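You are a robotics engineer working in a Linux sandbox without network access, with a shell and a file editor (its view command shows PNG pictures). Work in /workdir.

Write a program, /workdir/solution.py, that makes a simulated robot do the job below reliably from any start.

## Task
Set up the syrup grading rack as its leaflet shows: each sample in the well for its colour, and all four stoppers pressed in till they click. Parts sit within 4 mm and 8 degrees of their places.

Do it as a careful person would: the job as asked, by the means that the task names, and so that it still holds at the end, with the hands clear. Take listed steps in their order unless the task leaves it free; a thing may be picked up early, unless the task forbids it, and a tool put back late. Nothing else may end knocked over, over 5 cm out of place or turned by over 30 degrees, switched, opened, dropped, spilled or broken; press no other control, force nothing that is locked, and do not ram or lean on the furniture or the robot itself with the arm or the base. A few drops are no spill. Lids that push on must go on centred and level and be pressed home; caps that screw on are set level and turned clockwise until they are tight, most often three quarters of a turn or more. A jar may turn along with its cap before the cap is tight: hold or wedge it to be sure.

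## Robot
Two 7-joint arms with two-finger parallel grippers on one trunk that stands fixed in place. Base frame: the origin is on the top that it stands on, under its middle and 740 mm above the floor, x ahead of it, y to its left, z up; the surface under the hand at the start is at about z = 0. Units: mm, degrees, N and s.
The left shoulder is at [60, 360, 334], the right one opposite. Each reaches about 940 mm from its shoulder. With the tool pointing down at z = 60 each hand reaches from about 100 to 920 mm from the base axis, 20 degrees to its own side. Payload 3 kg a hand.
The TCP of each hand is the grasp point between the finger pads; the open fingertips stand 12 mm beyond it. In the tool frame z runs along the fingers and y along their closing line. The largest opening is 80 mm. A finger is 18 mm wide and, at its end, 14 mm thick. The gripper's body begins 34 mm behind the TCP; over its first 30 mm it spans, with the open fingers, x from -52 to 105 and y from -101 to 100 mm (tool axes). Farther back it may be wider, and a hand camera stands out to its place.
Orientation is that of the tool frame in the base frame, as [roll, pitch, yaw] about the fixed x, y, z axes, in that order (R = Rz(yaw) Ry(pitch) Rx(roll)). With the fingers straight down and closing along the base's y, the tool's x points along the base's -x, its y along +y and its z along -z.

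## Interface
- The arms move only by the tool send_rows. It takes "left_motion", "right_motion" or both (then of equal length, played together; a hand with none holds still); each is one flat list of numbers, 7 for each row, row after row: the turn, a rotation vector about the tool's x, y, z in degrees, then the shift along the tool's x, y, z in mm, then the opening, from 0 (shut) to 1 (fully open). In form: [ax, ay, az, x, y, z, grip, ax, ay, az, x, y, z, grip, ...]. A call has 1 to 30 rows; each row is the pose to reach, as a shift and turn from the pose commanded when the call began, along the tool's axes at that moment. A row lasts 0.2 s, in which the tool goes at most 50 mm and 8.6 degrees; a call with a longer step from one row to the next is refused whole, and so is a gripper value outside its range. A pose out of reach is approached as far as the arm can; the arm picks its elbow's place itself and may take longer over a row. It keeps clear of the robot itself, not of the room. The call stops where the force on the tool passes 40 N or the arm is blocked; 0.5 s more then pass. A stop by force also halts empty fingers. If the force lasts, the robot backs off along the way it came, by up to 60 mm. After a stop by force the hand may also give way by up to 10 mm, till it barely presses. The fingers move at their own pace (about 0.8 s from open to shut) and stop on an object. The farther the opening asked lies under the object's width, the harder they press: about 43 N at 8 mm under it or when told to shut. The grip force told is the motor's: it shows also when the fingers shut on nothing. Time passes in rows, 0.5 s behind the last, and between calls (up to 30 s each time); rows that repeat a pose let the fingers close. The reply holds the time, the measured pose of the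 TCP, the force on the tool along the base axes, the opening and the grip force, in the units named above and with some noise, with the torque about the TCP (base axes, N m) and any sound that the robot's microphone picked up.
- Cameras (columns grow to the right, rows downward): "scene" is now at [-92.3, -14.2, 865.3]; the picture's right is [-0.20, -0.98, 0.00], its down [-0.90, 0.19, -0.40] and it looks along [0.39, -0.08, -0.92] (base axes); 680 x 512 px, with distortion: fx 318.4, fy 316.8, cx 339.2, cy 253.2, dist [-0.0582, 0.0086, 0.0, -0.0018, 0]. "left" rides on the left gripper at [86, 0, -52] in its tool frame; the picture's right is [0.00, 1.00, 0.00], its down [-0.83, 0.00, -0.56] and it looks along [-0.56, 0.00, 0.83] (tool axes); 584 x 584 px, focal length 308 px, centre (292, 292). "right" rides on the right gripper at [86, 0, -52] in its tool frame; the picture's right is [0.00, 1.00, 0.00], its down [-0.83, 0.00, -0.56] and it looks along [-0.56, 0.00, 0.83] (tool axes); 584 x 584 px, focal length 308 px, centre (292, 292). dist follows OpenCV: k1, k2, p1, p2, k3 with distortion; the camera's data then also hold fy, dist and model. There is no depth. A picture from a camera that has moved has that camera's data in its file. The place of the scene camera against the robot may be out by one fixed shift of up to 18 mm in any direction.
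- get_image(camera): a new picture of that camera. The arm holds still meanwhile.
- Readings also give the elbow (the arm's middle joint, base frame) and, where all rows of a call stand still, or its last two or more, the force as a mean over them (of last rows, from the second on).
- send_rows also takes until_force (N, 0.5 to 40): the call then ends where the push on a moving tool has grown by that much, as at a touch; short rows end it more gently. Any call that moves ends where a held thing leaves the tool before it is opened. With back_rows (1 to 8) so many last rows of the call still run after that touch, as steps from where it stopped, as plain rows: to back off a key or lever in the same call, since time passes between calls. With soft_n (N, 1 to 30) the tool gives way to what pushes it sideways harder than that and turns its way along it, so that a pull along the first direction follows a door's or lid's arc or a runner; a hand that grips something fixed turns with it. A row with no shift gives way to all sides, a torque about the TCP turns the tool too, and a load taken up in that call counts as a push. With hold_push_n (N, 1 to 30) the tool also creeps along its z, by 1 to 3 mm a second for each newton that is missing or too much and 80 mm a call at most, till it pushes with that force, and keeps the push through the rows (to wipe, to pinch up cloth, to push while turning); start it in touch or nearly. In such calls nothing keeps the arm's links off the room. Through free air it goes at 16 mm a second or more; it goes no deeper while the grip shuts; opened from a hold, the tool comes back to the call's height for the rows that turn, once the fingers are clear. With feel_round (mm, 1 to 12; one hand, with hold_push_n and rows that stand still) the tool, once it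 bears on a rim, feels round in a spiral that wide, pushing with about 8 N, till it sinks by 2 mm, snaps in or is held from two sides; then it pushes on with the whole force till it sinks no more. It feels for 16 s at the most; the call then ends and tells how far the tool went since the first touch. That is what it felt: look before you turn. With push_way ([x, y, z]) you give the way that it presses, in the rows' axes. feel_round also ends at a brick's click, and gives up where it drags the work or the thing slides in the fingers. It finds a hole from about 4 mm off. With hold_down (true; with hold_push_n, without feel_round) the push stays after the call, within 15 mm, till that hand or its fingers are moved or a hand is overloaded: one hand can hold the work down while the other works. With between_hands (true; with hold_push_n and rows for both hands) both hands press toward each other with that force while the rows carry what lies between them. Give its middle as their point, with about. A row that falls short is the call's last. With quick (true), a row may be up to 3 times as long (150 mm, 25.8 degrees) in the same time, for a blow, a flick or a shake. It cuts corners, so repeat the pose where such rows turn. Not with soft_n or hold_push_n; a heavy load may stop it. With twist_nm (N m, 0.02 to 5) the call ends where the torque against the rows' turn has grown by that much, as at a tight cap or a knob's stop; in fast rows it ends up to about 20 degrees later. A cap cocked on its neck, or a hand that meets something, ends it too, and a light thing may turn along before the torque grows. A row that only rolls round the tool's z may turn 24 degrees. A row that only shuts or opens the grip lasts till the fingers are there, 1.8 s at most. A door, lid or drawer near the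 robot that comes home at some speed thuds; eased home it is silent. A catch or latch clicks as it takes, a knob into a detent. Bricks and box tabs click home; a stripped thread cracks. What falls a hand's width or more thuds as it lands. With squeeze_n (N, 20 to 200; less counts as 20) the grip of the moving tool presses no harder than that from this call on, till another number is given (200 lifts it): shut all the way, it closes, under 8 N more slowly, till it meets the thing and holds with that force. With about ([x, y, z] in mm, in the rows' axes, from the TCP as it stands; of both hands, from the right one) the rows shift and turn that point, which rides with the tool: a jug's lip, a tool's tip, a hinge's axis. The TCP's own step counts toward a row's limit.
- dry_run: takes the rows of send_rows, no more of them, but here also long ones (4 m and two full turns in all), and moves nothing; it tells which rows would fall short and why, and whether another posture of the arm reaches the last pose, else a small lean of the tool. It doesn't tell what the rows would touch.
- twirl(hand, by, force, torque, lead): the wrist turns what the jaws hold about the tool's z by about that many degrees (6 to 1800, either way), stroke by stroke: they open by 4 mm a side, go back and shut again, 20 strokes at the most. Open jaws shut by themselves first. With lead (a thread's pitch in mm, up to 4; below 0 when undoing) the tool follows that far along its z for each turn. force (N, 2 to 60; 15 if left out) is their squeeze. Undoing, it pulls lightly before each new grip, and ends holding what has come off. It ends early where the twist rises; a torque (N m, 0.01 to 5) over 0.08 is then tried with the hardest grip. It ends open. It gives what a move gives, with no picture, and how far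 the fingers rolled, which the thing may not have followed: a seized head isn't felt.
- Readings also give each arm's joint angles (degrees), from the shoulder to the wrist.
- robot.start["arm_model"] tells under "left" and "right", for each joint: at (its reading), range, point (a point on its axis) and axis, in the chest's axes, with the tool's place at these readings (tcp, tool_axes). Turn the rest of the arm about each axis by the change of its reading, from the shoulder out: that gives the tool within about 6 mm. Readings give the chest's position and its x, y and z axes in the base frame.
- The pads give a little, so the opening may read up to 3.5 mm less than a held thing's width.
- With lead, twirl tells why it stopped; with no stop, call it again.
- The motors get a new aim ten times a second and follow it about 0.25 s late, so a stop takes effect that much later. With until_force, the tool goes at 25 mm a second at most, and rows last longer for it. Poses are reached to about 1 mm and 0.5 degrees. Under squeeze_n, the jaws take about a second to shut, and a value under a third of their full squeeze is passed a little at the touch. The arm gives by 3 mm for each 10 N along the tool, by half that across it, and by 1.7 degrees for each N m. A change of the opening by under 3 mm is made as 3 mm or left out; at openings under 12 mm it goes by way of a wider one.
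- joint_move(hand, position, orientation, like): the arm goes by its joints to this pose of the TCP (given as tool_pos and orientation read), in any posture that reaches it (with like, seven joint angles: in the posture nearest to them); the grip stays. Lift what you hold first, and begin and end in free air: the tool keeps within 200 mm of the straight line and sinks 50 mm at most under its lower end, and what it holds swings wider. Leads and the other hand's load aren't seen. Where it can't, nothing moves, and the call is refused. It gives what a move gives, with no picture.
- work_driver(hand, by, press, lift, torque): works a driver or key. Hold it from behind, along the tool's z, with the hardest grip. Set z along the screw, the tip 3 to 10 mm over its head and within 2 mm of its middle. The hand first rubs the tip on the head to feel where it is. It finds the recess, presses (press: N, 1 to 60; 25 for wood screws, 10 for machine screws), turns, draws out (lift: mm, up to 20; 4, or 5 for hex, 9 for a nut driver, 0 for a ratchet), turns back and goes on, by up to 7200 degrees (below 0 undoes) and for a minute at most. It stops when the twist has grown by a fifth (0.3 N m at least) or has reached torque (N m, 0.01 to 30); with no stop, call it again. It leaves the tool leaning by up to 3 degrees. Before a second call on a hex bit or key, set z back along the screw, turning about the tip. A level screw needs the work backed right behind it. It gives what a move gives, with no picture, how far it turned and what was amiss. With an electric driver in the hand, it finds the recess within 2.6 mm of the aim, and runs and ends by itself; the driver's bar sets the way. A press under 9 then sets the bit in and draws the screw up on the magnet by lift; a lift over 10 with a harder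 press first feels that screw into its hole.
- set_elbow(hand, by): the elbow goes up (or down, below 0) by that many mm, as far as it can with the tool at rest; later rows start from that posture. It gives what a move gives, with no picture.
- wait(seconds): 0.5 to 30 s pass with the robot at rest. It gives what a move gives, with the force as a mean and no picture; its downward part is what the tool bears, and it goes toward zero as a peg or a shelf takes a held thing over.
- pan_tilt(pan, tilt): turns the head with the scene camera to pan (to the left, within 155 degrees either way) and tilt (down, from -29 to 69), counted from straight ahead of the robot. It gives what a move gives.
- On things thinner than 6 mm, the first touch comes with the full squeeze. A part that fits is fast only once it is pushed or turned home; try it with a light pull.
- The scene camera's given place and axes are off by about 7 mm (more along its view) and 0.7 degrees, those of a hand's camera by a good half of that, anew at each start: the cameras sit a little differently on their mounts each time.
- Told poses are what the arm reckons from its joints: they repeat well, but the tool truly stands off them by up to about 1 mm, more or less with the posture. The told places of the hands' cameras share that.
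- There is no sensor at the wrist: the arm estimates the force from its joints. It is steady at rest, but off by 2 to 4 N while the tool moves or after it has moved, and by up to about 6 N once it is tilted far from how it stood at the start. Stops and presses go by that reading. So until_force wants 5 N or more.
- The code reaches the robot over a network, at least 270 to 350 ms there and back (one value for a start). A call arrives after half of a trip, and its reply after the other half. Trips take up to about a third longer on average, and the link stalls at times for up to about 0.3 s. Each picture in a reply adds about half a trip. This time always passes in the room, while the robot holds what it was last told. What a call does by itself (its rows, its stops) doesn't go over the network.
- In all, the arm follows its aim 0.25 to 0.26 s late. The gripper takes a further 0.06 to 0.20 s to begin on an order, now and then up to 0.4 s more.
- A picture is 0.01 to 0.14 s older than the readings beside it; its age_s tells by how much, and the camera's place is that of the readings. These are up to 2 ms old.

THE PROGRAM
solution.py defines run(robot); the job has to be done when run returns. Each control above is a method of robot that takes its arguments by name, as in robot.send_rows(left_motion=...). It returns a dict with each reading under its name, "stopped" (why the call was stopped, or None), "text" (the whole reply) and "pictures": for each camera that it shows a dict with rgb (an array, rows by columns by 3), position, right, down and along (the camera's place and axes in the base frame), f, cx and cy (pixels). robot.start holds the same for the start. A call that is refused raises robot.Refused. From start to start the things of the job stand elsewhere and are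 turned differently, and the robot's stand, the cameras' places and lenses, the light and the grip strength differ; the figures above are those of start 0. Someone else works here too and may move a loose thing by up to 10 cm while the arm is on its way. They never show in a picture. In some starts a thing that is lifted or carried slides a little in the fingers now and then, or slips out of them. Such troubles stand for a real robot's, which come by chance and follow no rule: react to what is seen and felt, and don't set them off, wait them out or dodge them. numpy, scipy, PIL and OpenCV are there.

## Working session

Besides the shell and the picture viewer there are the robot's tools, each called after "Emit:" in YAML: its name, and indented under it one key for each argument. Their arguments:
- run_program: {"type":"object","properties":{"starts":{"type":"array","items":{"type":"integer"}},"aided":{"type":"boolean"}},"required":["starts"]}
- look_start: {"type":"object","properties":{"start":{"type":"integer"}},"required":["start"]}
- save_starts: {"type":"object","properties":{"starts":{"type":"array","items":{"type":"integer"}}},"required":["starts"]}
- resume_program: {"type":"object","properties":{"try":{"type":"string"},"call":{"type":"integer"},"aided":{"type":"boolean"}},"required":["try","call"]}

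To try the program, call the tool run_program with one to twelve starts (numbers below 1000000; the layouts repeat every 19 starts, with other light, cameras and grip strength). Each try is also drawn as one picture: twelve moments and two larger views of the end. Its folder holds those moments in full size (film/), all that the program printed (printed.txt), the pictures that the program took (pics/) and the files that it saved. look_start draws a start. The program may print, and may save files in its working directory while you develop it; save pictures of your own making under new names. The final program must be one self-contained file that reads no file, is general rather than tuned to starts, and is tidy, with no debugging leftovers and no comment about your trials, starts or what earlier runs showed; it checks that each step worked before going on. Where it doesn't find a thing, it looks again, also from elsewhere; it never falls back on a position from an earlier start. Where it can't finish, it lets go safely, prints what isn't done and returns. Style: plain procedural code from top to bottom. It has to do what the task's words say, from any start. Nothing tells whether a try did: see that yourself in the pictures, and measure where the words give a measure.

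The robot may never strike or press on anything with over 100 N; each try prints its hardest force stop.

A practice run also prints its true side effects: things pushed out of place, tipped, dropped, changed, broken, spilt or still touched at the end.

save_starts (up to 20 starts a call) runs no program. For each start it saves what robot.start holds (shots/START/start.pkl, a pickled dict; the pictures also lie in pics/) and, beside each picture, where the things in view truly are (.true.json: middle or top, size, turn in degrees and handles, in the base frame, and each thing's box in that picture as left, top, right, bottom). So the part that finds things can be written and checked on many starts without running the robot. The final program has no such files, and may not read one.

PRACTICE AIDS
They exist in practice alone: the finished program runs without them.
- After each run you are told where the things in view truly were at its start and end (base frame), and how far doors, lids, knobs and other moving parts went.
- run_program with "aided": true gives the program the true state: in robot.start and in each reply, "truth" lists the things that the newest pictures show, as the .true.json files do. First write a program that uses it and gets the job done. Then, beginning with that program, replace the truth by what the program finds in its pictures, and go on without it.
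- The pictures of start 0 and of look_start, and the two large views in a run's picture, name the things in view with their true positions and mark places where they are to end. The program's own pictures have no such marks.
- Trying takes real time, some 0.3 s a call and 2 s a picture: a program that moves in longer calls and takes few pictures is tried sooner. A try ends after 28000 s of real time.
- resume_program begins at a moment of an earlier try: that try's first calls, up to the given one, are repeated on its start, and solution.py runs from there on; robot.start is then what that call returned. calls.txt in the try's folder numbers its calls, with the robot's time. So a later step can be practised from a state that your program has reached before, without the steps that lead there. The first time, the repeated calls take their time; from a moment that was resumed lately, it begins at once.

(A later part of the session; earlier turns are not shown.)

```bash
cd /workdir; wc -l src/*.py; cat src/60_plan.py
```

```text
   27 src/10_head.py
   78 src/20_geom.py
   99 src/25_shapes.py
  346 src/30_motion.py
   96 src/40_views.py
  162 src/45_fit.py
   78 src/50_rack.py
  257 src/55_find.py
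  342 src/60_plan.py
  233 src/70_stock.py
  341 src/80_job.py
 2059 total

# ---------------------------------------------------------------- planning a transfer

LEANS = (0.0, 12.0, -12.0, 22.0, -20.0, 33.0, -28.0, 44.0, 51.0)
HOPELESS = 380.0  # the cost from which a plan isn't worth trying


def tips_below(lean):
    """How far the fingers' lowest corners are under the TCP."""
    return 12 * np.cos(np.radians(lean)) + 9.5 * abs(np.sin(np.radians(lean)))


def tilt_of(thing):
    return np.degrees(np.arccos(np.clip(thing.axes[2, 2], -1, 1)))


def toppled(thing):
    return thing.kind == "plate" and abs(thing.axes[2, 1]) > 0.2


def stood_up(plate, place):
    """A toppled plate as it would stand on the long edge that is nearer to a place."""
    along, feet = plate.axes[:, 0], [plate.origin, plate.origin + PLATE_TOP * plate.axes[:, 2]]
    up = unit(UP - along[2] * along)
    axes = np.array([along, np.cross(up, along), up]).T
    return new_thing("plate", min(feet, key=lambda foot: abs((place - foot) @ axes[:, 1])), axes)


def raising_grasps(plate):
    """Ways to take a toppled plate once it is stood up."""
    standing = [stood_up(plate, plate.origin + height * plate.axes[:, 2]) for height in (0, PLATE_TOP)]
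    return [(tool_pose(stood.origin + stood.axes @ [along, 0, 70], bearing(stood.axes[:, 0]) + half_turn, lean),
             4.0, 38.0, abs(along) / 10)
            for stood, along, half_turn, lean in product(standing, range(-80, 81, 20), (0, 180), (0, 14))]


def grasps_for(thing, search):
    """Ways to take a thing: (tool pose, width between the fingers, how far they sweep it sideways, cost).

    The search is "coarse", "fine" for tight corners, or "sweep" for a thing that the hand can't centre on.
    """
    if toppled(thing):
        return raising_grasps(thing)
    up, yaw, fallen = thing.axes[:, 2], bearing(thing.axes[:, 0]), 15 < tilt_of(thing) < 168
    any_way = np.arange(0.0, 360.0, {"coarse": 15.0, "fine": 5.0, "sweep": 7.5}[search])
    if fallen and search != "sweep":
        any_way = bearing(up) + np.array([0.0, 180.0])
    # Each hold: headings, a point on the thing's axis, how far the fingertips reach under it, width and cost.
    holds = {"sample": [(yaw + np.arange(4) * 90.0, 45.0, 10.0, 30.0, 0.0),
                        (yaw + np.arange(4) * 90.0, 45.0, 2.0, 30.0, 6.0), (any_way, 68.0, 6.0, 19.2, 22.0)],
             "stopper": [(any_way, 0.0, 5.5, 23.0, 0.0)] + [(any_way, 0.0, 2.5, 23.0, 6.0)] * (search != "sweep"),
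             "hydrometer": [(any_way, 108.0, 10.0, 7.4, 0.0)],
             "plate": [(yaw + np.arange(2) * 180.0, 80.0, under, 4.0, 26.0 - under) for under in (26.0, 16.0, 4.0)]
             }[thing.kind]
    if fallen and thing.kind == "sample":
        holds = [(any_way, along, under, 30.0, 7.0 - under) for along in (32.0, 38.0) for under in (7.0, 2.0)]
        holds += [(any_way + 90, SAMPLE_TOP / 2, under, SAMPLE_TOP, 17.0 - under) for under in (7.0, 2.0)]
    if fallen and thing.kind == "hydrometer":
        holds = [(any_way, along, 4.0, 7.4, abs(108 - along) / 3) for along in (120.0, 108.0, 96.0, 84.0, 73.0)]
        holds += [(any_way, along, 5.0, 16.0, 25.0) for along in (50.0, 34.0, 18.0)]
    leans = {"coarse": LEANS, "fine": np.arange(-36.0, 60.0, 3.0), "sweep": np.arange(-30.0, 55.0, 5.0)}[search]
    grasps = []
    for headings, along, under, width, cost in holds:
        point = thing.origin + along * up
        tips = max(3.0, point[2] - under - 3 * (1 - up[2] ** 2))
        for heading, lean, aside in product(headings, leans, (-23, -12, 0, 12, 23) if search == "sweep" else (0,)):
            spot = point + (7 if search == "coarse" else 9) * np.sin(np.radians(lean)) * way(heading)
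            spot = spot + aside * way(heading + 90)
            pose = tool_pose([*spot[:2], tips + tips_below(lean)], heading, lean)
            grasps.append((pose, width, abs(aside), cost + abs(aside)))
    return grasps


def hold_of(thing, pose):
    """Where a thing lies in the tool's frame once the fingers have centred and squared it at a pose."""
    axes, taken = tool_axes(*pose[3:]), stood_up(thing, pose[:3]) if toppled(thing) else thing
    hold = Record(thing=thing, origin=axes.T @ (taken.origin - pose[:3]), axes=axes.T @ taken.axes, taken_at=pose)
    hold.origin[1] = -SAMPLE_TOP / 2 * hold.axes[1, 2] * by_its_ends(hold)
    return hold


def by_its_ends(hold):
    return hold.thing.kind == "sample" and abs(hold.axes[1, 2]) > 0.5


def upright_lean(hold):
    return np.degrees(np.arctan2(hold.axes[0, 2], -hold.axes[2, 2]))


def at_home(job, kind, well):
    return next((thing for thing in job.things if thing.home and (thing.kind, thing.well) == (kind, well)), None)


def seat_of(job, kind, well):
    """Where a thing's origin is once it sits in the rack."""
    bottle = at_home(job, "sample", well)
    if kind == "stopper" and bottle:
        return bottle.origin + (SAMPLE_TOP + CAP_HALF) * bottle.axes[:, 2]
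    spot = {"hydrometer": HOLE, "plate": SLOT}.get(kind) or WELLS[well]
    return job.rack.axes @ np.r_[spot, RACK_FLOOR] + job.rack.origin


def settings_in_rack(job, hold):
    """Tool poses that set what is held into its seat, each with a cost."""
    thing, lean = hold.thing, upright_lean(hold)
    if not -44 < lean < 63 or by_its_ends(hold):
        return []
    step = {"sample": 90, "plate": 180}.get(thing.kind, 30)
    yaw = bearing(job.rack.axes[:, 0]) - (bearing(tool_axes(0, lean) @ hold.axes[:, 0]) if step > 30 else 0)
    seat = seat_of(job, thing.kind, thing.well)
    return [(tool_pose(seat - tool_axes(heading, lean) @ hold.origin, heading, lean), 0.0)
            for heading in yaw + np.arange(0, 360, step)]


def settings_on_table(job, hold):
    """Tool poses that put what is held on a bare place, as nearly upright as the hand allows, each with a cost.

    What can't be stood up like this, and has no rest halfway as a stopper has, is laid with its top toward free room.
    """
    upright, kind, settings = upright_lean(hold), hold.thing.kind, []
    lean = np.clip(upright, -24.0, 50.0) if kind == "stopper" else np.clip(upright, -40.0, 63.0)
    cost = 0.9 * max(60.0, abs(upright - lean)) - 30
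    flat = by_its_ends(hold) or kind != "stopper" and abs(upright - lean) > 4
    if flat:
        lean, cost = hold.taken_at[4] if by_its_ends(hold) else upright - np.copysign(90.0, upright), 100.0
    cloud = (CLOUDS[kind] @ hold.axes.T + hold.origin) @ tool_axes(0, lean).T
    height = max(TRAY_FLOOR + 1 - cloud[:, 2].min(), tips_below(lean) + 3)
    for spot, open_to in job.bare:
        for heading in open_to - bearing(tool_axes(0, lean) @ hold.axes[:, 2]) if flat else range(0, 360, 60):
            place = spot - turn("z", heading) @ cloud.mean(0)
            settings.append((tool_pose([*place[:2], height], heading, lean), cost))
    return settings


def pose_cost(pose, opening, points):
    """What speaks against a pose at a thing: little room round the hand, and lean."""
    gap = gap_at(hand_boxes(opening), pose, points)
    return np.inf if gap < 1.5 else 60 / gap + 0.2 * abs(pose[4]) + 0.004 * pose[4] ** 2


def posture_cost(arm, joints):
    """What speaks against a posture: joints near their ends, a stretched arm, and an elbow near the mast."""
    if joints is None:
        return np.inf
    hinges = forward(arm, joints)[2]
    off_mast = length(np.linspace(hinges[3], hinges[4], 9)[:, :2]).min()
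    return 40 / spare_range(arm, joints) + max(0.0, 75 - joints[3]) * 0.2 + max(0.0, 148 - off_mast) * 1.5


def near_points(points, place, radius=260.0):
    return points[length(points[:, :2] - place[:2]) < radius]


def repeat_cost(job, arm, pose):
    """Grasps like ones that were tried before come last."""
    cost = 0.0
    for other_arm, other in job.tried:
        if other_arm is arm:
            apart = length(np.r_[(other[:3] - pose[:3]) / 14, wrap(other[3] - pose[3]) / 20, (other[4] - pose[4]) / 8])
            cost += 100 / (1 + 6 * apart ** 2) + 6 * (length(other[:3] - pose[:3]) < 40)
    return cost


def picks_for(job, arm, thing, grasps):
    """The best ways for an arm to take a thing, in order."""
    points, rough, picks = near_points(obstacles(job, arm, thing), thing.origin), [], []
    for pose, width, aside, extra in grasps:
        axes = tool_axes(*pose[3:])
        if box_gap(GUARD, pose[:3], axes, job.body, -np.inf) > 1 \
                and box_gap(hand_boxes(0)[6:], pose[:3], axes, cloud_of(thing)) > 3:
            openings = [(min(80.0, width + 2 * aside + play), 60 / play) for play in (18.0, 9.0)]
            cost, opening = min((pose_cost(pose, opening, points) + cramped, opening) for opening, cramped in openings)
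            rough.append(Record(arm=arm, grasp=headings_for(arm, pose), width=width, opening=opening,
                                hold=hold_of(thing, pose), cost=cost + extra + repeat_cost(job, arm, pose)))
    for pick in sorted(rough, key=lambda pick: pick.cost):
        if np.isfinite(pick.cost) and len(picks) < 60:
            pick.joints = natural_joints(arm, pick.grasp)
            pick.cost += posture_cost(arm, pick.joints)
            picks += [pick] * (pick.joints is not None)
    return sorted(picks, key=lambda pick: pick.cost)


def ranked_settings(arm, pick, settings, points, known):
    """The poses to set a thing down that have room and lie in reach, with their costs, the best first."""
    ranked = []
    for pose, extra in settings:
        key = (arm.hand, pick.width, *pose.round())
        if key not in known:
            known[key] = pose_cost(pose, min(80.0, pick.width + 9), near_points(points, pose))
            if np.isfinite(known[key]):
                known[key] += posture_cost(arm, natural_joints(arm, pose))
        pose = headings_for(arm, pose)
        ranked.append((extra + known[key] + 0.02 * abs(pose[3] - pick.grasp[3]), pose))
    return sorted((entry for entry in ranked if np.isfinite(entry[0])), key=lambda entry: entry[0])


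def way_out(job, plan, points):
    """The best way from a grasp to where the hand is free to rise: straight up, or on a slant out of a tight corner.

    It has poses, the postures at their end and high over it, and a cost for coming near a joint's end or the robot.
    """
    arm, grasp, thing, ways = plan.arm, plan.grasp, plan.hold.thing, []
    points, boxes = near_points(points, grasp, 360.0), np.concatenate([hand_boxes(plan.opening), load_box(plan.hold)])
    room = min(gap_at(boxes[:-1], grasp, points), 9.0) - 1.0
    lifted = shifted(grasp, (18 if thing.kind == "stopper" else 45) * UP)
    slants = [far * way(grasp[3] + angle) for far in (11, 45, 95) for angle in (0, 180, 45, -45, 135, -135, 90, -90)]
    for slant in [np.zeros(3)] + slants:
        hover = shifted(lifted, slant + 32 * UP) if slant.any() else shifted(grasp, 55 * UP)
        slanted, upward = leg(lifted, hover, 14.0), leg(hover, at_height(hover, HIGH))
        poses = leg(grasp, lifted, 8.0) + slanted
        if all(out.cost > 6 for out in ways) \
                and all(gap_at(boxes[:-1], pose, points) > room for pose in poses + upward) \
                and all(gap_at(boxes, pose, points) > 2 for pose in slanted * bool(slant.any())):
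            joints = posture_after(arm, plan.joints, poses, points)
            above = None if joints is None else posture_above(job, arm, hover, joints)
            if above is not None:
                off_body = min(gap_at(boxes[:-1], pose, job.body) for pose in [hover] + upward[:4])
                cost = 8 * max(0.0, 8 - least_spare(arm, plan.joints, poses + upward[:4])) + max(0.0, 20 - off_body)
                ways.append(Record(poses=[grasp] + poses, joints=joints, above=above, cost=cost + length(slant) / 20))
    return min(ways, key=lambda out: out.cost, default=None)


def poses_of(way_in):
    return way_in.free + [way_in.entry] + way_in.arc


def way_down(plan, out):
    """The way in to a grasp that retraces the way out: poses through free air, and one to go on to by touch."""
    start = shifted(plan.grasp, 18 * UP)
    return Record(free=[pose for pose in out.poses[::-1] if pose[2] > start[2]] + [start], entry=plan.grasp, arc=[],
                  cost=0.0)


def way_under(plan, out, points):
    """The best way in to a grasp of a toppled plate, or None.

    The open hand rolls over, puts its lower finger under the plate's edge and raises that in an arc, till the plate
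    leans on the finger steeply enough to be shut upright.
    """
    plate, boxes, points, ways = plan.hold.thing, hand_boxes(80.0), near_points(points, plan.grasp, 360.0), []
    stood = stood_up(plate, plan.grasp[:3])
    up, lying = stood.axes[:, 2], middle_of(plate) - stood.origin
    hinge = unit(np.cross(up, lying))
    outward = np.cross(hinge, up)
    tilt, rim = max(25.0, np.degrees(np.arctan2(lying @ outward, lying @ up))), PLATE_TOP * up + 2 * outward

    def pose_at(tilt, roll, overlap, gap):
        from_rim = plan.grasp[:3] - stood.origin - rim + (gap - 38) * outward + (32 - overlap) * up
        place = stood.origin + spin(tilt * hinge) @ rim + spin(roll * hinge) @ from_rim
        return pose_of(place, spin(roll * hinge) @ tool_axes(*plan.grasp[3:]), plan.grasp[3])

    for roll, overlap in product((44, 38, 32, 26, 20, 0), (16, 11, 7, 4)):
        start, entry = pose_at(tilt, roll, -8, 4), pose_at(tilt, roll, overlap, 4)
        over = shifted(start, 35 * UP)
        free = leg(out.poses[-1], over, 20.0) + leg(over, start, 12.0)
        arc = [pose_at(angle, roll * min(1, (angle - 25) / 35), overlap, 0) for angle in np.linspace(tilt, 25, 14)]
        arc += leg(arc[-1], plan.grasp, 5.0)
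        gap = min(gap_at(boxes, pose, points) for pose in [entry] + arc[:8:2])
        if gap > 1.5 and 20 < tilt - roll < 66:  # the flatter the plate lies, the more roll it takes not to slide off
            cost = 60 / gap + 3 * (16 - overlap) + 7 * max(0.0, 0.47 * tilt - roll)
            ways.append(Record(free=[out.poses[-1]] + free, entry=entry, arc=arc, cost=cost))
    with_plate = np.vstack([points, cloud_of(plate)])
    for way_in in sorted(ways, key=lambda way_in: way_in.cost):
        if all(gap_at(boxes, pose, with_plate) > 2.5 for pose in way_in.free) \
                and posture_after(plan.arm, out.joints, poses_of(way_in), points) is not None:
            return way_in
    return None


def ways_for(job, plan, points):
    """The way out from a grasp, with the way in to it, or None."""
    out = way_out(job, plan, points)
    if out is not None:
        out.way_in = way_under(plan, out, points) if toppled(plan.hold.thing) else way_down(plan, out)
    return out if out is not None and out.way_in is not None else None


def best_transfer(job, thing, settings_for, search, like=None):
    """The best plan for taking a thing and setting it down that the arm's model can follow, or None.

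    Like an earlier plan, it keeps to that one's arm and about to its grasp.
    """
    plans, known, ways, points = [], {}, {}, {arm.hand: obstacles(job, arm, thing) for arm in job.arms}
    grasps = [grasp for grasp in grasps_for(thing, search) if like is None
              or abs(wrap(grasp[0][3] - like.grasp[3])) < 16 and abs(grasp[0][4] - like.grasp[4]) < 7]
    for arm in job.arms if like is None else [like.arm]:
        picks = picks_for(job, arm, thing, [grasp for grasp in grasps if settings_for(job, hold_of(thing, grasp[0]))])
        for pick in picks[:40]:
            for cost, pose in ranked_settings(arm, pick, settings_for(job, pick.hold), points[arm.hand], known)[:3]:
                plans.append(Record(**{**vars(pick), "cost": pick.cost + cost}, setting=pose, settings_for=settings_for,
                                    search=search, out=None))
    while plans:
        plans.sort(key=lambda plan: -plan.cost)
        plan = plans.pop()
        if id(plan.hold) not in ways:
            ways[id(plan.hold)] = ways_for(job, plan, points[plan.arm.hand])
        out = ways[id(plan.hold)]
        if out is not None and plan.out is None:
            plan.way_in, plan.out, plan.above = out.way_in, out.poses, out.above
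            plan.cost += out.cost + out.way_in.cost
            plans.append(plan)
        elif out is not None:
            boxes = np.concatenate([hand_boxes(max(plan.width, 30.0)), load_box(plan.hold)])
            plan.carry, _ = find_route(plan.arm, out.joints, plan.out[-1], plan.setting, points[plan.arm.hand], boxes)
            if plan.carry is not None:
                return plan
    return None


def cheapest_plan(job, thing):
    """A plan straight into the rack if there is a good one, else one that puts the thing where it is easier to take.

    Returns its cost and the plan, which is None if there is none worth trying.
    """
    options = [(settings_in_rack, "coarse", 0.0), (settings_in_rack, "fine", 0.0)]
    if thing.kind == "stopper":
        options += [(settings_on_table, "coarse", 40.0), (settings_on_table, "sweep", 50.0)]
    elif thing.kind != "plate":
        options += [(settings_on_table, "fine", 10.0 if tilt_of(thing) > 15 else 60.0)]
    least, best = HOPELESS, None
    for settings_for, search, extra in options:
        plan = best_transfer(job, thing, settings_for, search) if least > 70 + extra else None
        if plan is not None and plan.cost + extra < least:
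            least, best = plan.cost + extra, plan
    return least, best


def plan_for(job, thing):
    """The cheapest plan for a thing, or one that first puts aside a loose neighbour that is much in the way."""
    cost, plan = cheapest_plan(job, thing)
    apart = {"sample": 170, "hydrometer": 170, "stopper": 70}
    neighbours = [other for other in job.things if other is not thing and not other.in_rack and cost > 160
                  and length(other.origin - thing.origin) < apart.get(other.kind, 0)]
    for other in sorted(neighbours, key=lambda other: length(other.origin - thing.origin)):
        without = Record(**{**vars(job), "things": [rest for rest in job.things if rest is not other]})
        if cheapest_plan(without, thing)[0] < cost - 40:
            aside = best_transfer(job, other, settings_on_table, "coarse")
            if aside is not None and aside.cost < HOPELESS / 2:
                return aside
    if plan is None:
        raise Setback(f"neither hand gets at the {thing.kind} at {thing.origin.round()}")
    return plan
```

```bash
cd /workdir; cat src/80_job.py; cat dev/t_near.py
```

```text
# ---------------------------------------------------------------- moving one part

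def close_looks(job, plan):
    """Comes down to a thing and takes pictures of it from a few sides, the last from right over its grasp."""
    arm, hover, views = plan.arm, plan.out[-1], []
    points, boxes = obstacles(job, arm), hand_boxes(plan.opening)
    go_straight(job, arm, hover)
    round_it = [tool_pose(height * UP, angle) for height in (45, 110) for angle in (40, -40, 22, -22)]
    over_it = [tool_pose(ahead * way(hover[3]) + height * UP, 0) for ahead, height in ((80, 40), (60, 90), (0, 70))]
    for changes in [round_it] + [over_it] * (plan.hold.thing.kind != "plate"):
        for change in changes:
            poses = leg(hover, hover + change)
            if all(gap_at(boxes, pose, points) > 6 for pose in poses) \
                    and posture_after(arm, joints_now(job, arm), poses, points) is not None \
                    and reachable(job, arm, poses):
                follow(job, arm, poses)
                views.append(look(job, arm))
                go_straight(job, arm, hover)
                break
    return views + [look(job, arm)]


def relocate(job, thing, views):
    """Updates a thing's pose from close pictures."""
    sights = sights_of(thing, views, job.things)
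    if thing.in_rack:
        found = fit_in_rack(job, thing, views)
    elif thing.kind == "stopper":
        found = fit_stopper(thing, sights, 4)
    elif tilt_of(thing) > 15 and thing.kind != "plate":
        found = fit_fallen(thing, sights)
        found.axes = tipped(bearing(found.axes[:, 2]), tilt_of(found))  # the fingers will roll it square
    else:
        found = fit(thing, sights, SPREADS[thing.kind], (4, 2.5, 1.5, 1.2))
    if found.score < (0.48 if thing.kind == "stopper" and not thing.in_rack else 0.35) or found.support[-1] < 0.2:
        job.doubted.append(thing.origin)
        raise Setback(f"the {thing.kind} isn't at {thing.origin.round()}")
    thing.origin, thing.axes = found.origin, found.axes


def check_neighbours(job, thing, views):
    """Makes sure that the loose things round a thing still stand where they were."""
    for other in job.things:
        loose = other.kind in COUNTS and not other.in_rack
        if loose and other is not thing and length(other.origin - thing.origin) < 200:
            sights = plain_sights(other, views, job.things, 0.7)
            if sights and fit(other, sights, SPREADS[other.kind], (3, 2, 1.2)).support.max() < 0.2:
                raise Setback(f"the {other.kind} isn't at {other.origin.round()} any more")


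def feasible(job, plan):
    return reachable(job, plan.arm, poses_of(plan.way_in) + plan.out[1:] + plan.carry)


def prepare(job, wanted, wary):
    """Brings a hand over a thing, or over one that is in its way, and returns a plan that suits what it sees there."""
    views = []
    for _ in range(10):
        plan = plan_for(job, wanted)
        arm, thing = plan.arm, plan.hold.thing
        make_room(job, arm)
        if swung(job, arm, plan.above) and feasible(job, plan):
            set_opening(job, arm, plan.opening)
            views = views[-3:] + close_looks(job, plan)
            relocate(job, thing, views)
            if wary:
                check_neighbours(job, thing, views)
            plan = best_transfer(job, thing, plan.settings_for, plan.search.replace("coarse", "fine"), plan)
            if plan is None:
                continue
            arm.opening = plan.opening
            if feasible(job, plan):
                return plan
        job.tried.append((arm, plan.grasp))
    raise Setback(f"no grasp of the {wanted.kind} is in reach")


def holding(job, arm):
    return arm.load is not None and width_now(job, arm) > arm.load.width / 2


def take(job, plan):
    """Grasps a thing and lifts it. If that fails, the hand leaves by the way it came."""
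    arm, thing, way_in = plan.arm, plan.hold.thing, plan.way_in
    send(job, arm, leg(pose_now(job, arm), way_in.free[0]) + way_in.free[1:])
    if is_at(job, arm, way_in.free[-1], 6):
        send(job, arm, leg(way_in.free[-1], way_in.entry, 4.0), until_force=10)
    if way_in.arc and is_at(job, arm, way_in.entry, 9):
        follow(job, arm, [pose for pose in way_in.arc if pose[2] > pose_now(job, arm)[2]])
    if is_at(job, arm, plan.grasp, 2.5):
        set_opening(job, arm, 0.0)
    narrowest = max(0.4, plan.width - (13 if plan.search == "sweep" else 4.5))
    if arm.opening > 0 or not narrowest < width_now(job, arm) < plan.width + 2.5:
        set_opening(job, arm, plan.opening)
        back = plan.out if is_at(job, arm, plan.grasp, 10) else way_in.free[::-1]
        follow(job, arm, [pose for pose in back[:-1] if pose[2] > pose_now(job, arm)[2]] + back[-1:])
        raise Setback(f"the fingers didn't get hold of the {thing.kind}")
    arm.load, plan.hold.width = plan.hold, width_now(job, arm)
    thing.in_rack = thing.home = False
    follow(job, arm, plan.out[1:])


def look_at_load(job, arm):
    """Takes a picture with the load in the hand, and heeds it if the load has slid. Returns the picture."""
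    view, hold, thing = look(job, arm), arm.load, arm.load.thing
    if not holding(job, arm):
        raise Setback(f"the {thing.kind} slipped out of the fingers")
    thing.origin, thing.axes = view.place + view.tool @ hold.origin, view.tool @ hold.axes
    sights, pad = plain_sights(thing, [view], [], 0.55), view.place + 3 * view.tool[:, 2]
    if sights and thing.kind != "plate":
        frame = np.array([np.cross(view.tool[:, 1], UP), view.tool[:, 1], UP]).T
        kept = fit(thing, sights, [0.7, 0.3, 0.7, 0.01, 0.7, 0.01], (2, 1.2), frame)
        by_neck = thing.kind == "sample" and width_now(job, arm) < hold.width - 3
        slides = product((0, 4), (0, 20, -20, 45, -45, 90, -90, 180)) if thing.kind == "stopper" else \
            product(np.arange(0, 21, 4) + 16 * by_neck, (0, 7, -7, 15, -15))
        guesses = [new_thing(thing.kind, pad + swivel @ (thing.origin - pad) - drop * UP, swivel @ thing.axes)
                   for drop, swivel in ((drop, spin(angle * frame[:, 1])) for drop, angle in slides)]
        slid = best_of(fit(guess, sights, [1.5, 0.3, 1.5, 0.01, 5, 0.01], (3, 2, 1.2), frame) for guess in guesses)
        if by_neck or slid.score > kept.score + (0.08 if thing.kind == "stopper" else 0.15):
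            thing.origin, thing.axes, hold.width = slid.origin, slid.axes, width_now(job, arm)
            hold.origin, hold.axes = view.tool.T @ (thing.origin - view.place) * [1, 0, 1], view.tool.T @ thing.axes
    return view


def setting_near(job, arm, pose):
    """The tool pose next to this one that seats the load."""
    settings = [setting for setting, _ in settings_in_rack(job, arm.load)]
    if not settings:
        raise Setback(f"the {arm.load.thing.kind} has turned in the fingers")
    setting = min(settings, key=lambda setting: abs(wrap(setting[3] - pose[3])))
    return np.r_[setting[:3], pose[3] + wrap(setting[3] - pose[3]), setting[4:]]


def lower(job, arm, height, force, pace=2.5):
    """Straight down to a height of the TCP, or till the push has grown by a force."""
    pose = pose_now(job, arm)
    send(job, arm, leg(pose, at_height(pose, height), max(pace, (pose[2] - height) / 23)), until_force=force)


def feel_round(job, arm):
    """Pushes straight down and feels round for an opening."""
    down = -UP @ tool_now(job, arm)[1]
    send(job, arm, [pose_now(job, arm)] * 3, hold_push_n=10, feel_round=4, push_way=down.tolist())


def insert(job, arm, setting, depth):
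    """Lowers the load into its seat, feeling for the opening if it meets the rim. Tells if it went in.

    The camera sees the plate edge on and misses a slide in the fingers, so the plate may stop higher than planned.
    """
    def share_left():
        return (pose_now(job, arm)[2] - setting[2]) / depth

    lower(job, arm, setting[2] - 8, 7)
    at_touch = share_left()
    if at_touch > 0.62 and holding(job, arm):
        feel_round(job, arm)
        if 2.5 / depth < share_left() < max(0.8, at_touch - 0.2):
            lower(job, arm, setting[2] - 8, 7)
    return share_left() < (max(0.85, at_touch - 0.75) if arm.load.thing.kind == "plate" else 0.62)


def release(job, arm):
    """Opens the fingers a little and lifts them off."""
    set_opening(job, arm, min(80.0, arm.load.width + 12))
    arm.load = None
    rise(job, arm, pose_now(job, arm)[2] + 60)


def press_stopper(job, arm, stopper):
    """Presses a stopper with the shut fingertips till it clicks."""
    points = obstacles(job, arm, stopper)
    top = stopper.origin + (CAP_HALF + tips_below(0)) * UP
    poses = [tool_pose(top, pose_now(job, arm)[3] + angle) for angle in (0, 45, -45, 90, -90, 180)]
    pose = min(poses, key=lambda pose: pose_cost(pose, 0.0, points) + posture_cost(arm, natural_joints(arm, pose)))
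    set_opening(job, arm, 0.0)
    bring_hand(job, arm, shifted(pose, 30 * UP))
    lower(job, arm, pose[2] - 4, 6)
    lower(job, arm, pose[2] - 16, 27, 1.0)
    rise(job, arm, pose[2] + 60)


def hover_at_seat(job, arm, setting, depth):
    """Carries the load to just over its seat. The plate, which would hide its slot, waits beside it if it can."""
    hover = shifted(setting, (depth + 24) * UP)
    beside = shifted(hover, 40 * job.rack.axes[:, 1])
    if arm.load.thing.kind == "plate" and gap_at(carried_boxes(arm), beside, obstacles(job, arm)) > 14 \
            and route_to(job, arm, beside)[0] is not None:
        hover = beside
    travel(job, arm, hover)


def put_in_rack(job, arm, setting):
    """Carries the load to its seat, puts it in and checks it."""
    thing = arm.load.thing
    depth = STOPPER_FOOT - CAP_HALF if thing.kind == "stopper" else RACK_TOP - RACK_FLOOR
    for _ in range(3):
        hover_at_seat(job, arm, setting, depth)
        rack = fit_rack(job, job.rack, [look_at_load(job, arm)])
        if rack.score < 0.3:
            raise Setback("the rack isn't where it was")
        move_rack(job, rack)
        setting, job.clicked = setting_near(job, arm, setting), False
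        go_straight(job, arm, shifted(setting, (depth + 16) * UP), 10.0)
        if insert(job, arm, setting, depth):
            break
        rise(job, arm, setting[2] + depth + 24)
    else:
        raise Setback(f"the {thing.kind} doesn't go in")
    if thing.kind == "stopper" and not job.clicked:
        lower(job, arm, pose_now(job, arm)[2] - 12, 22, 1.5)
    release(job, arm)
    thing.origin, thing.axes, thing.in_rack = seat_of(job, thing.kind, thing.well), job.rack.axes, True
    if thing.kind == "stopper" and not job.clicked:
        press_stopper(job, arm, thing)
    thing.pressed = job.clicked or thing.kind != "stopper"
    if thing.kind != "stopper":
        set_opening(job, arm, 60.0)
    if thing.kind == "plate":
        go_straight(job, arm, shifted(pose_now(job, arm), 70 * UP - 60 * job.rack.axes[:, 1]))
    if not check_seat(job, thing, [look(job, arm)]) or not thing.home:
        raise Setback(f"the {thing.kind} isn't home")


def put_down(job, arm, pose):
    """Sets the load down by touch, about at a pose."""
    travel(job, arm, shifted(pose, 30 * UP))
    lower(job, arm, pose[2] - 10, 5)
    if pose_now(job, arm)[2] > pose[2] + 12 and holding(job, arm):
        raise Setback(f"the {arm.load.thing.kind} doesn't get down at {pose[:2].round()}")
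    release(job, arm)


def places_for_load(job, arm):
    """Where to put the load away, the best first: bare places, unless it is the plate, and where it was taken."""
    points, pick = obstacles(job, arm), Record(width=arm.load.width, grasp=pose_now(job, arm))
    settings = settings_on_table(job, arm.load) if arm.load.thing.kind in ("sample", "stopper") else []
    return [pose for _, pose in ranked_settings(arm, pick, settings, points, {})[:6]] + [arm.load.taken_at]


def put_away(job, arm):
    """Sets down what a hand holds, at worst right where it is."""
    rise(job, arm, pose_now(job, arm)[2] + 40)
    for pose in places_for_load(job, arm):
        try:
            if holding(job, arm):
                return put_down(job, arm, pose)
        except Setback as setback:
            print("looking for another place:", setback)
    if holding(job, arm):
        lower(job, arm, tips_below(pose_now(job, arm)[4]) + 2, 5)
        release(job, arm)


def let_go(job):
    """Puts away what a hand still holds, and takes both hands up."""
    for arm in job.arms:
        try:
            if holding(job, arm):
                put_away(job, arm)
            arm.load = None
            if not arm.parked:
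                rise(job, arm, HIGH)
        except Setback as setback:
            print(setback)


def do_step(job, kind, well, wary):
    """Puts one part into its seat, or one that is hard to take onto a better place."""
    loose = [thing for thing in job.things if thing.kind == kind and not thing.home
             and (thing.well == well or kind == "stopper" and not thing.in_rack)]
    if not loose:
        raise Setback(f"no {kind} for it is in sight")
    thing = max(loose, key=lambda thing: 1000 * thing.in_rack - tilt_of(thing)
                + min(200.0, length(job.body[:, :2] - thing.origin[:2]).min()))
    thing.well = well
    plan = prepare(job, thing, wary)
    job.tried.append((plan.arm, plan.grasp))
    take(job, plan)
    if plan.settings_for is settings_in_rack:
        put_in_rack(job, plan.arm, plan.setting)
    else:
        put_down(job, plan.arm, plan.setting)
        look_round(job)


# ---------------------------------------------------------------- the job

GRADES = ("golden", "amber", "dark", "very dark")
STEPS = ([("sample", well, f"the {grade} sample") for well, grade in enumerate(GRADES)]
         + [("stopper", well, f"the stopper of the {grade} sample") for well, grade in enumerate(GRADES)]
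         + [("hydrometer", 0, "the hydrometer"), ("plate", 0, "the backing plate")])
TRIES = (10, 14, 18)  # for each step, up to the end of each round


def open_steps(job):
    return [step for step in STEPS if at_home(job, *step[:2]) is None]


def next_step(job, tries, limit):
    """The first open step that has tries left. A stopper has to wait for its sample."""
    return next((step for step in open_steps(job)
                 if tries[step] < limit and (step[0] != "stopper" or at_home(job, "sample", step[1]))), None)


def work(job):
    """Takes the leaflet's steps in order and looks round after each setback. Each round ends with a check of all."""
    tries = dict.fromkeys(STEPS, 0)
    for limit in TRIES:
        while step := next_step(job, tries, limit):
            tries[step], before = tries[step] + 1, job.now
            try:
                do_step(job, *step[:2], wary=tries[step] == 1)
            except Setback as setback:
                print(f"{step[2]}: {setback}")
                tries[step] += 3 * (job.now is before)  # with nothing to try, only a few more looks are of use
                let_go(job)
                look_round(job)
        look_round(job)
        if not open_steps(job):
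            return


def run(robot):
    arms = [new_arm(robot.start, hand) for hand in HANDS]
    job = Record(robot=robot, now=robot.start, arms=arms, body=robot_points(arms), things=[], rack=None,
                 hues=HUES.copy(), clutter=np.zeros((0, 3)), bare=[], tried=[], doubted=[], clicked=False,
                 elsewhere=cycle(SHIFTS))
    for shift in [0] + SHIFTS:
        try:
            views = get_bearings(job, shift)
        except Setback as setback:
            print("looking again:", setback)
        else:
            look_round(job, views)
            work(job)
            break
    let_go(job)
    undone = [name for _, _, name in open_steps(job)]
    print("not done: " + ", ".join(undone) if undone else "the rack is set up")
from run_lib import *
import warnings; warnings.simplefilter('ignore')
def scene(name,pos,tilt,toward=0,clear=False):
    S=pickle.load(open(f'/workdir/runs/{name}/snap.pkl','rb'))
    for c in sorted(S):
        j=pickle.loads(S[c])
        if sum(t.kind=='stopper' and t.home for t in j.things)==3: break
    j.tried=[]; j.things=[t for t in j.things if t.kind!='stopper' or t.home]
    if clear: j.things=[t for t in j.things if t.kind not in('hydrometer','plate')]
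    st=resting('stopper',np.r_[pos,0.],tilt,toward); st.origin[2]-=3; st.well=3; j.things.append(st)
    return j,st
if __name__=='__main__':
  for name,pos,tilt,clear in (('030_start137',(172,-335),180,True),('030_start137',(172,-335),0,True),('030_start133',(174,-360),0,False),('030_start133',(174,-360),0,True)):
    j,st=scene(name,pos,tilt,0,clear); print(name,st.origin,tilt,clear,[(t.kind,t.origin.round()) for t in j.things if t.kind in('hydrometer','tray')])
    for sf,se in ((settings_in_rack,'fine'),(settings_on_table,'coarse'),(settings_on_table,'fine'),(settings_on_table,'sweep')):
        t0=time.time(); G=[g for g in grasps_for(st,se) if sf(j,hold_of(st,g[0]))]
        n=[len(picks_for(j,a,st,G)) for a in j.arms]; p=best_transfer(j,st,sf,se)
        print('   ',sf.__name__,se,len(G),n,show_plan(p),f'{time.time()-t0:.0f}s')
```

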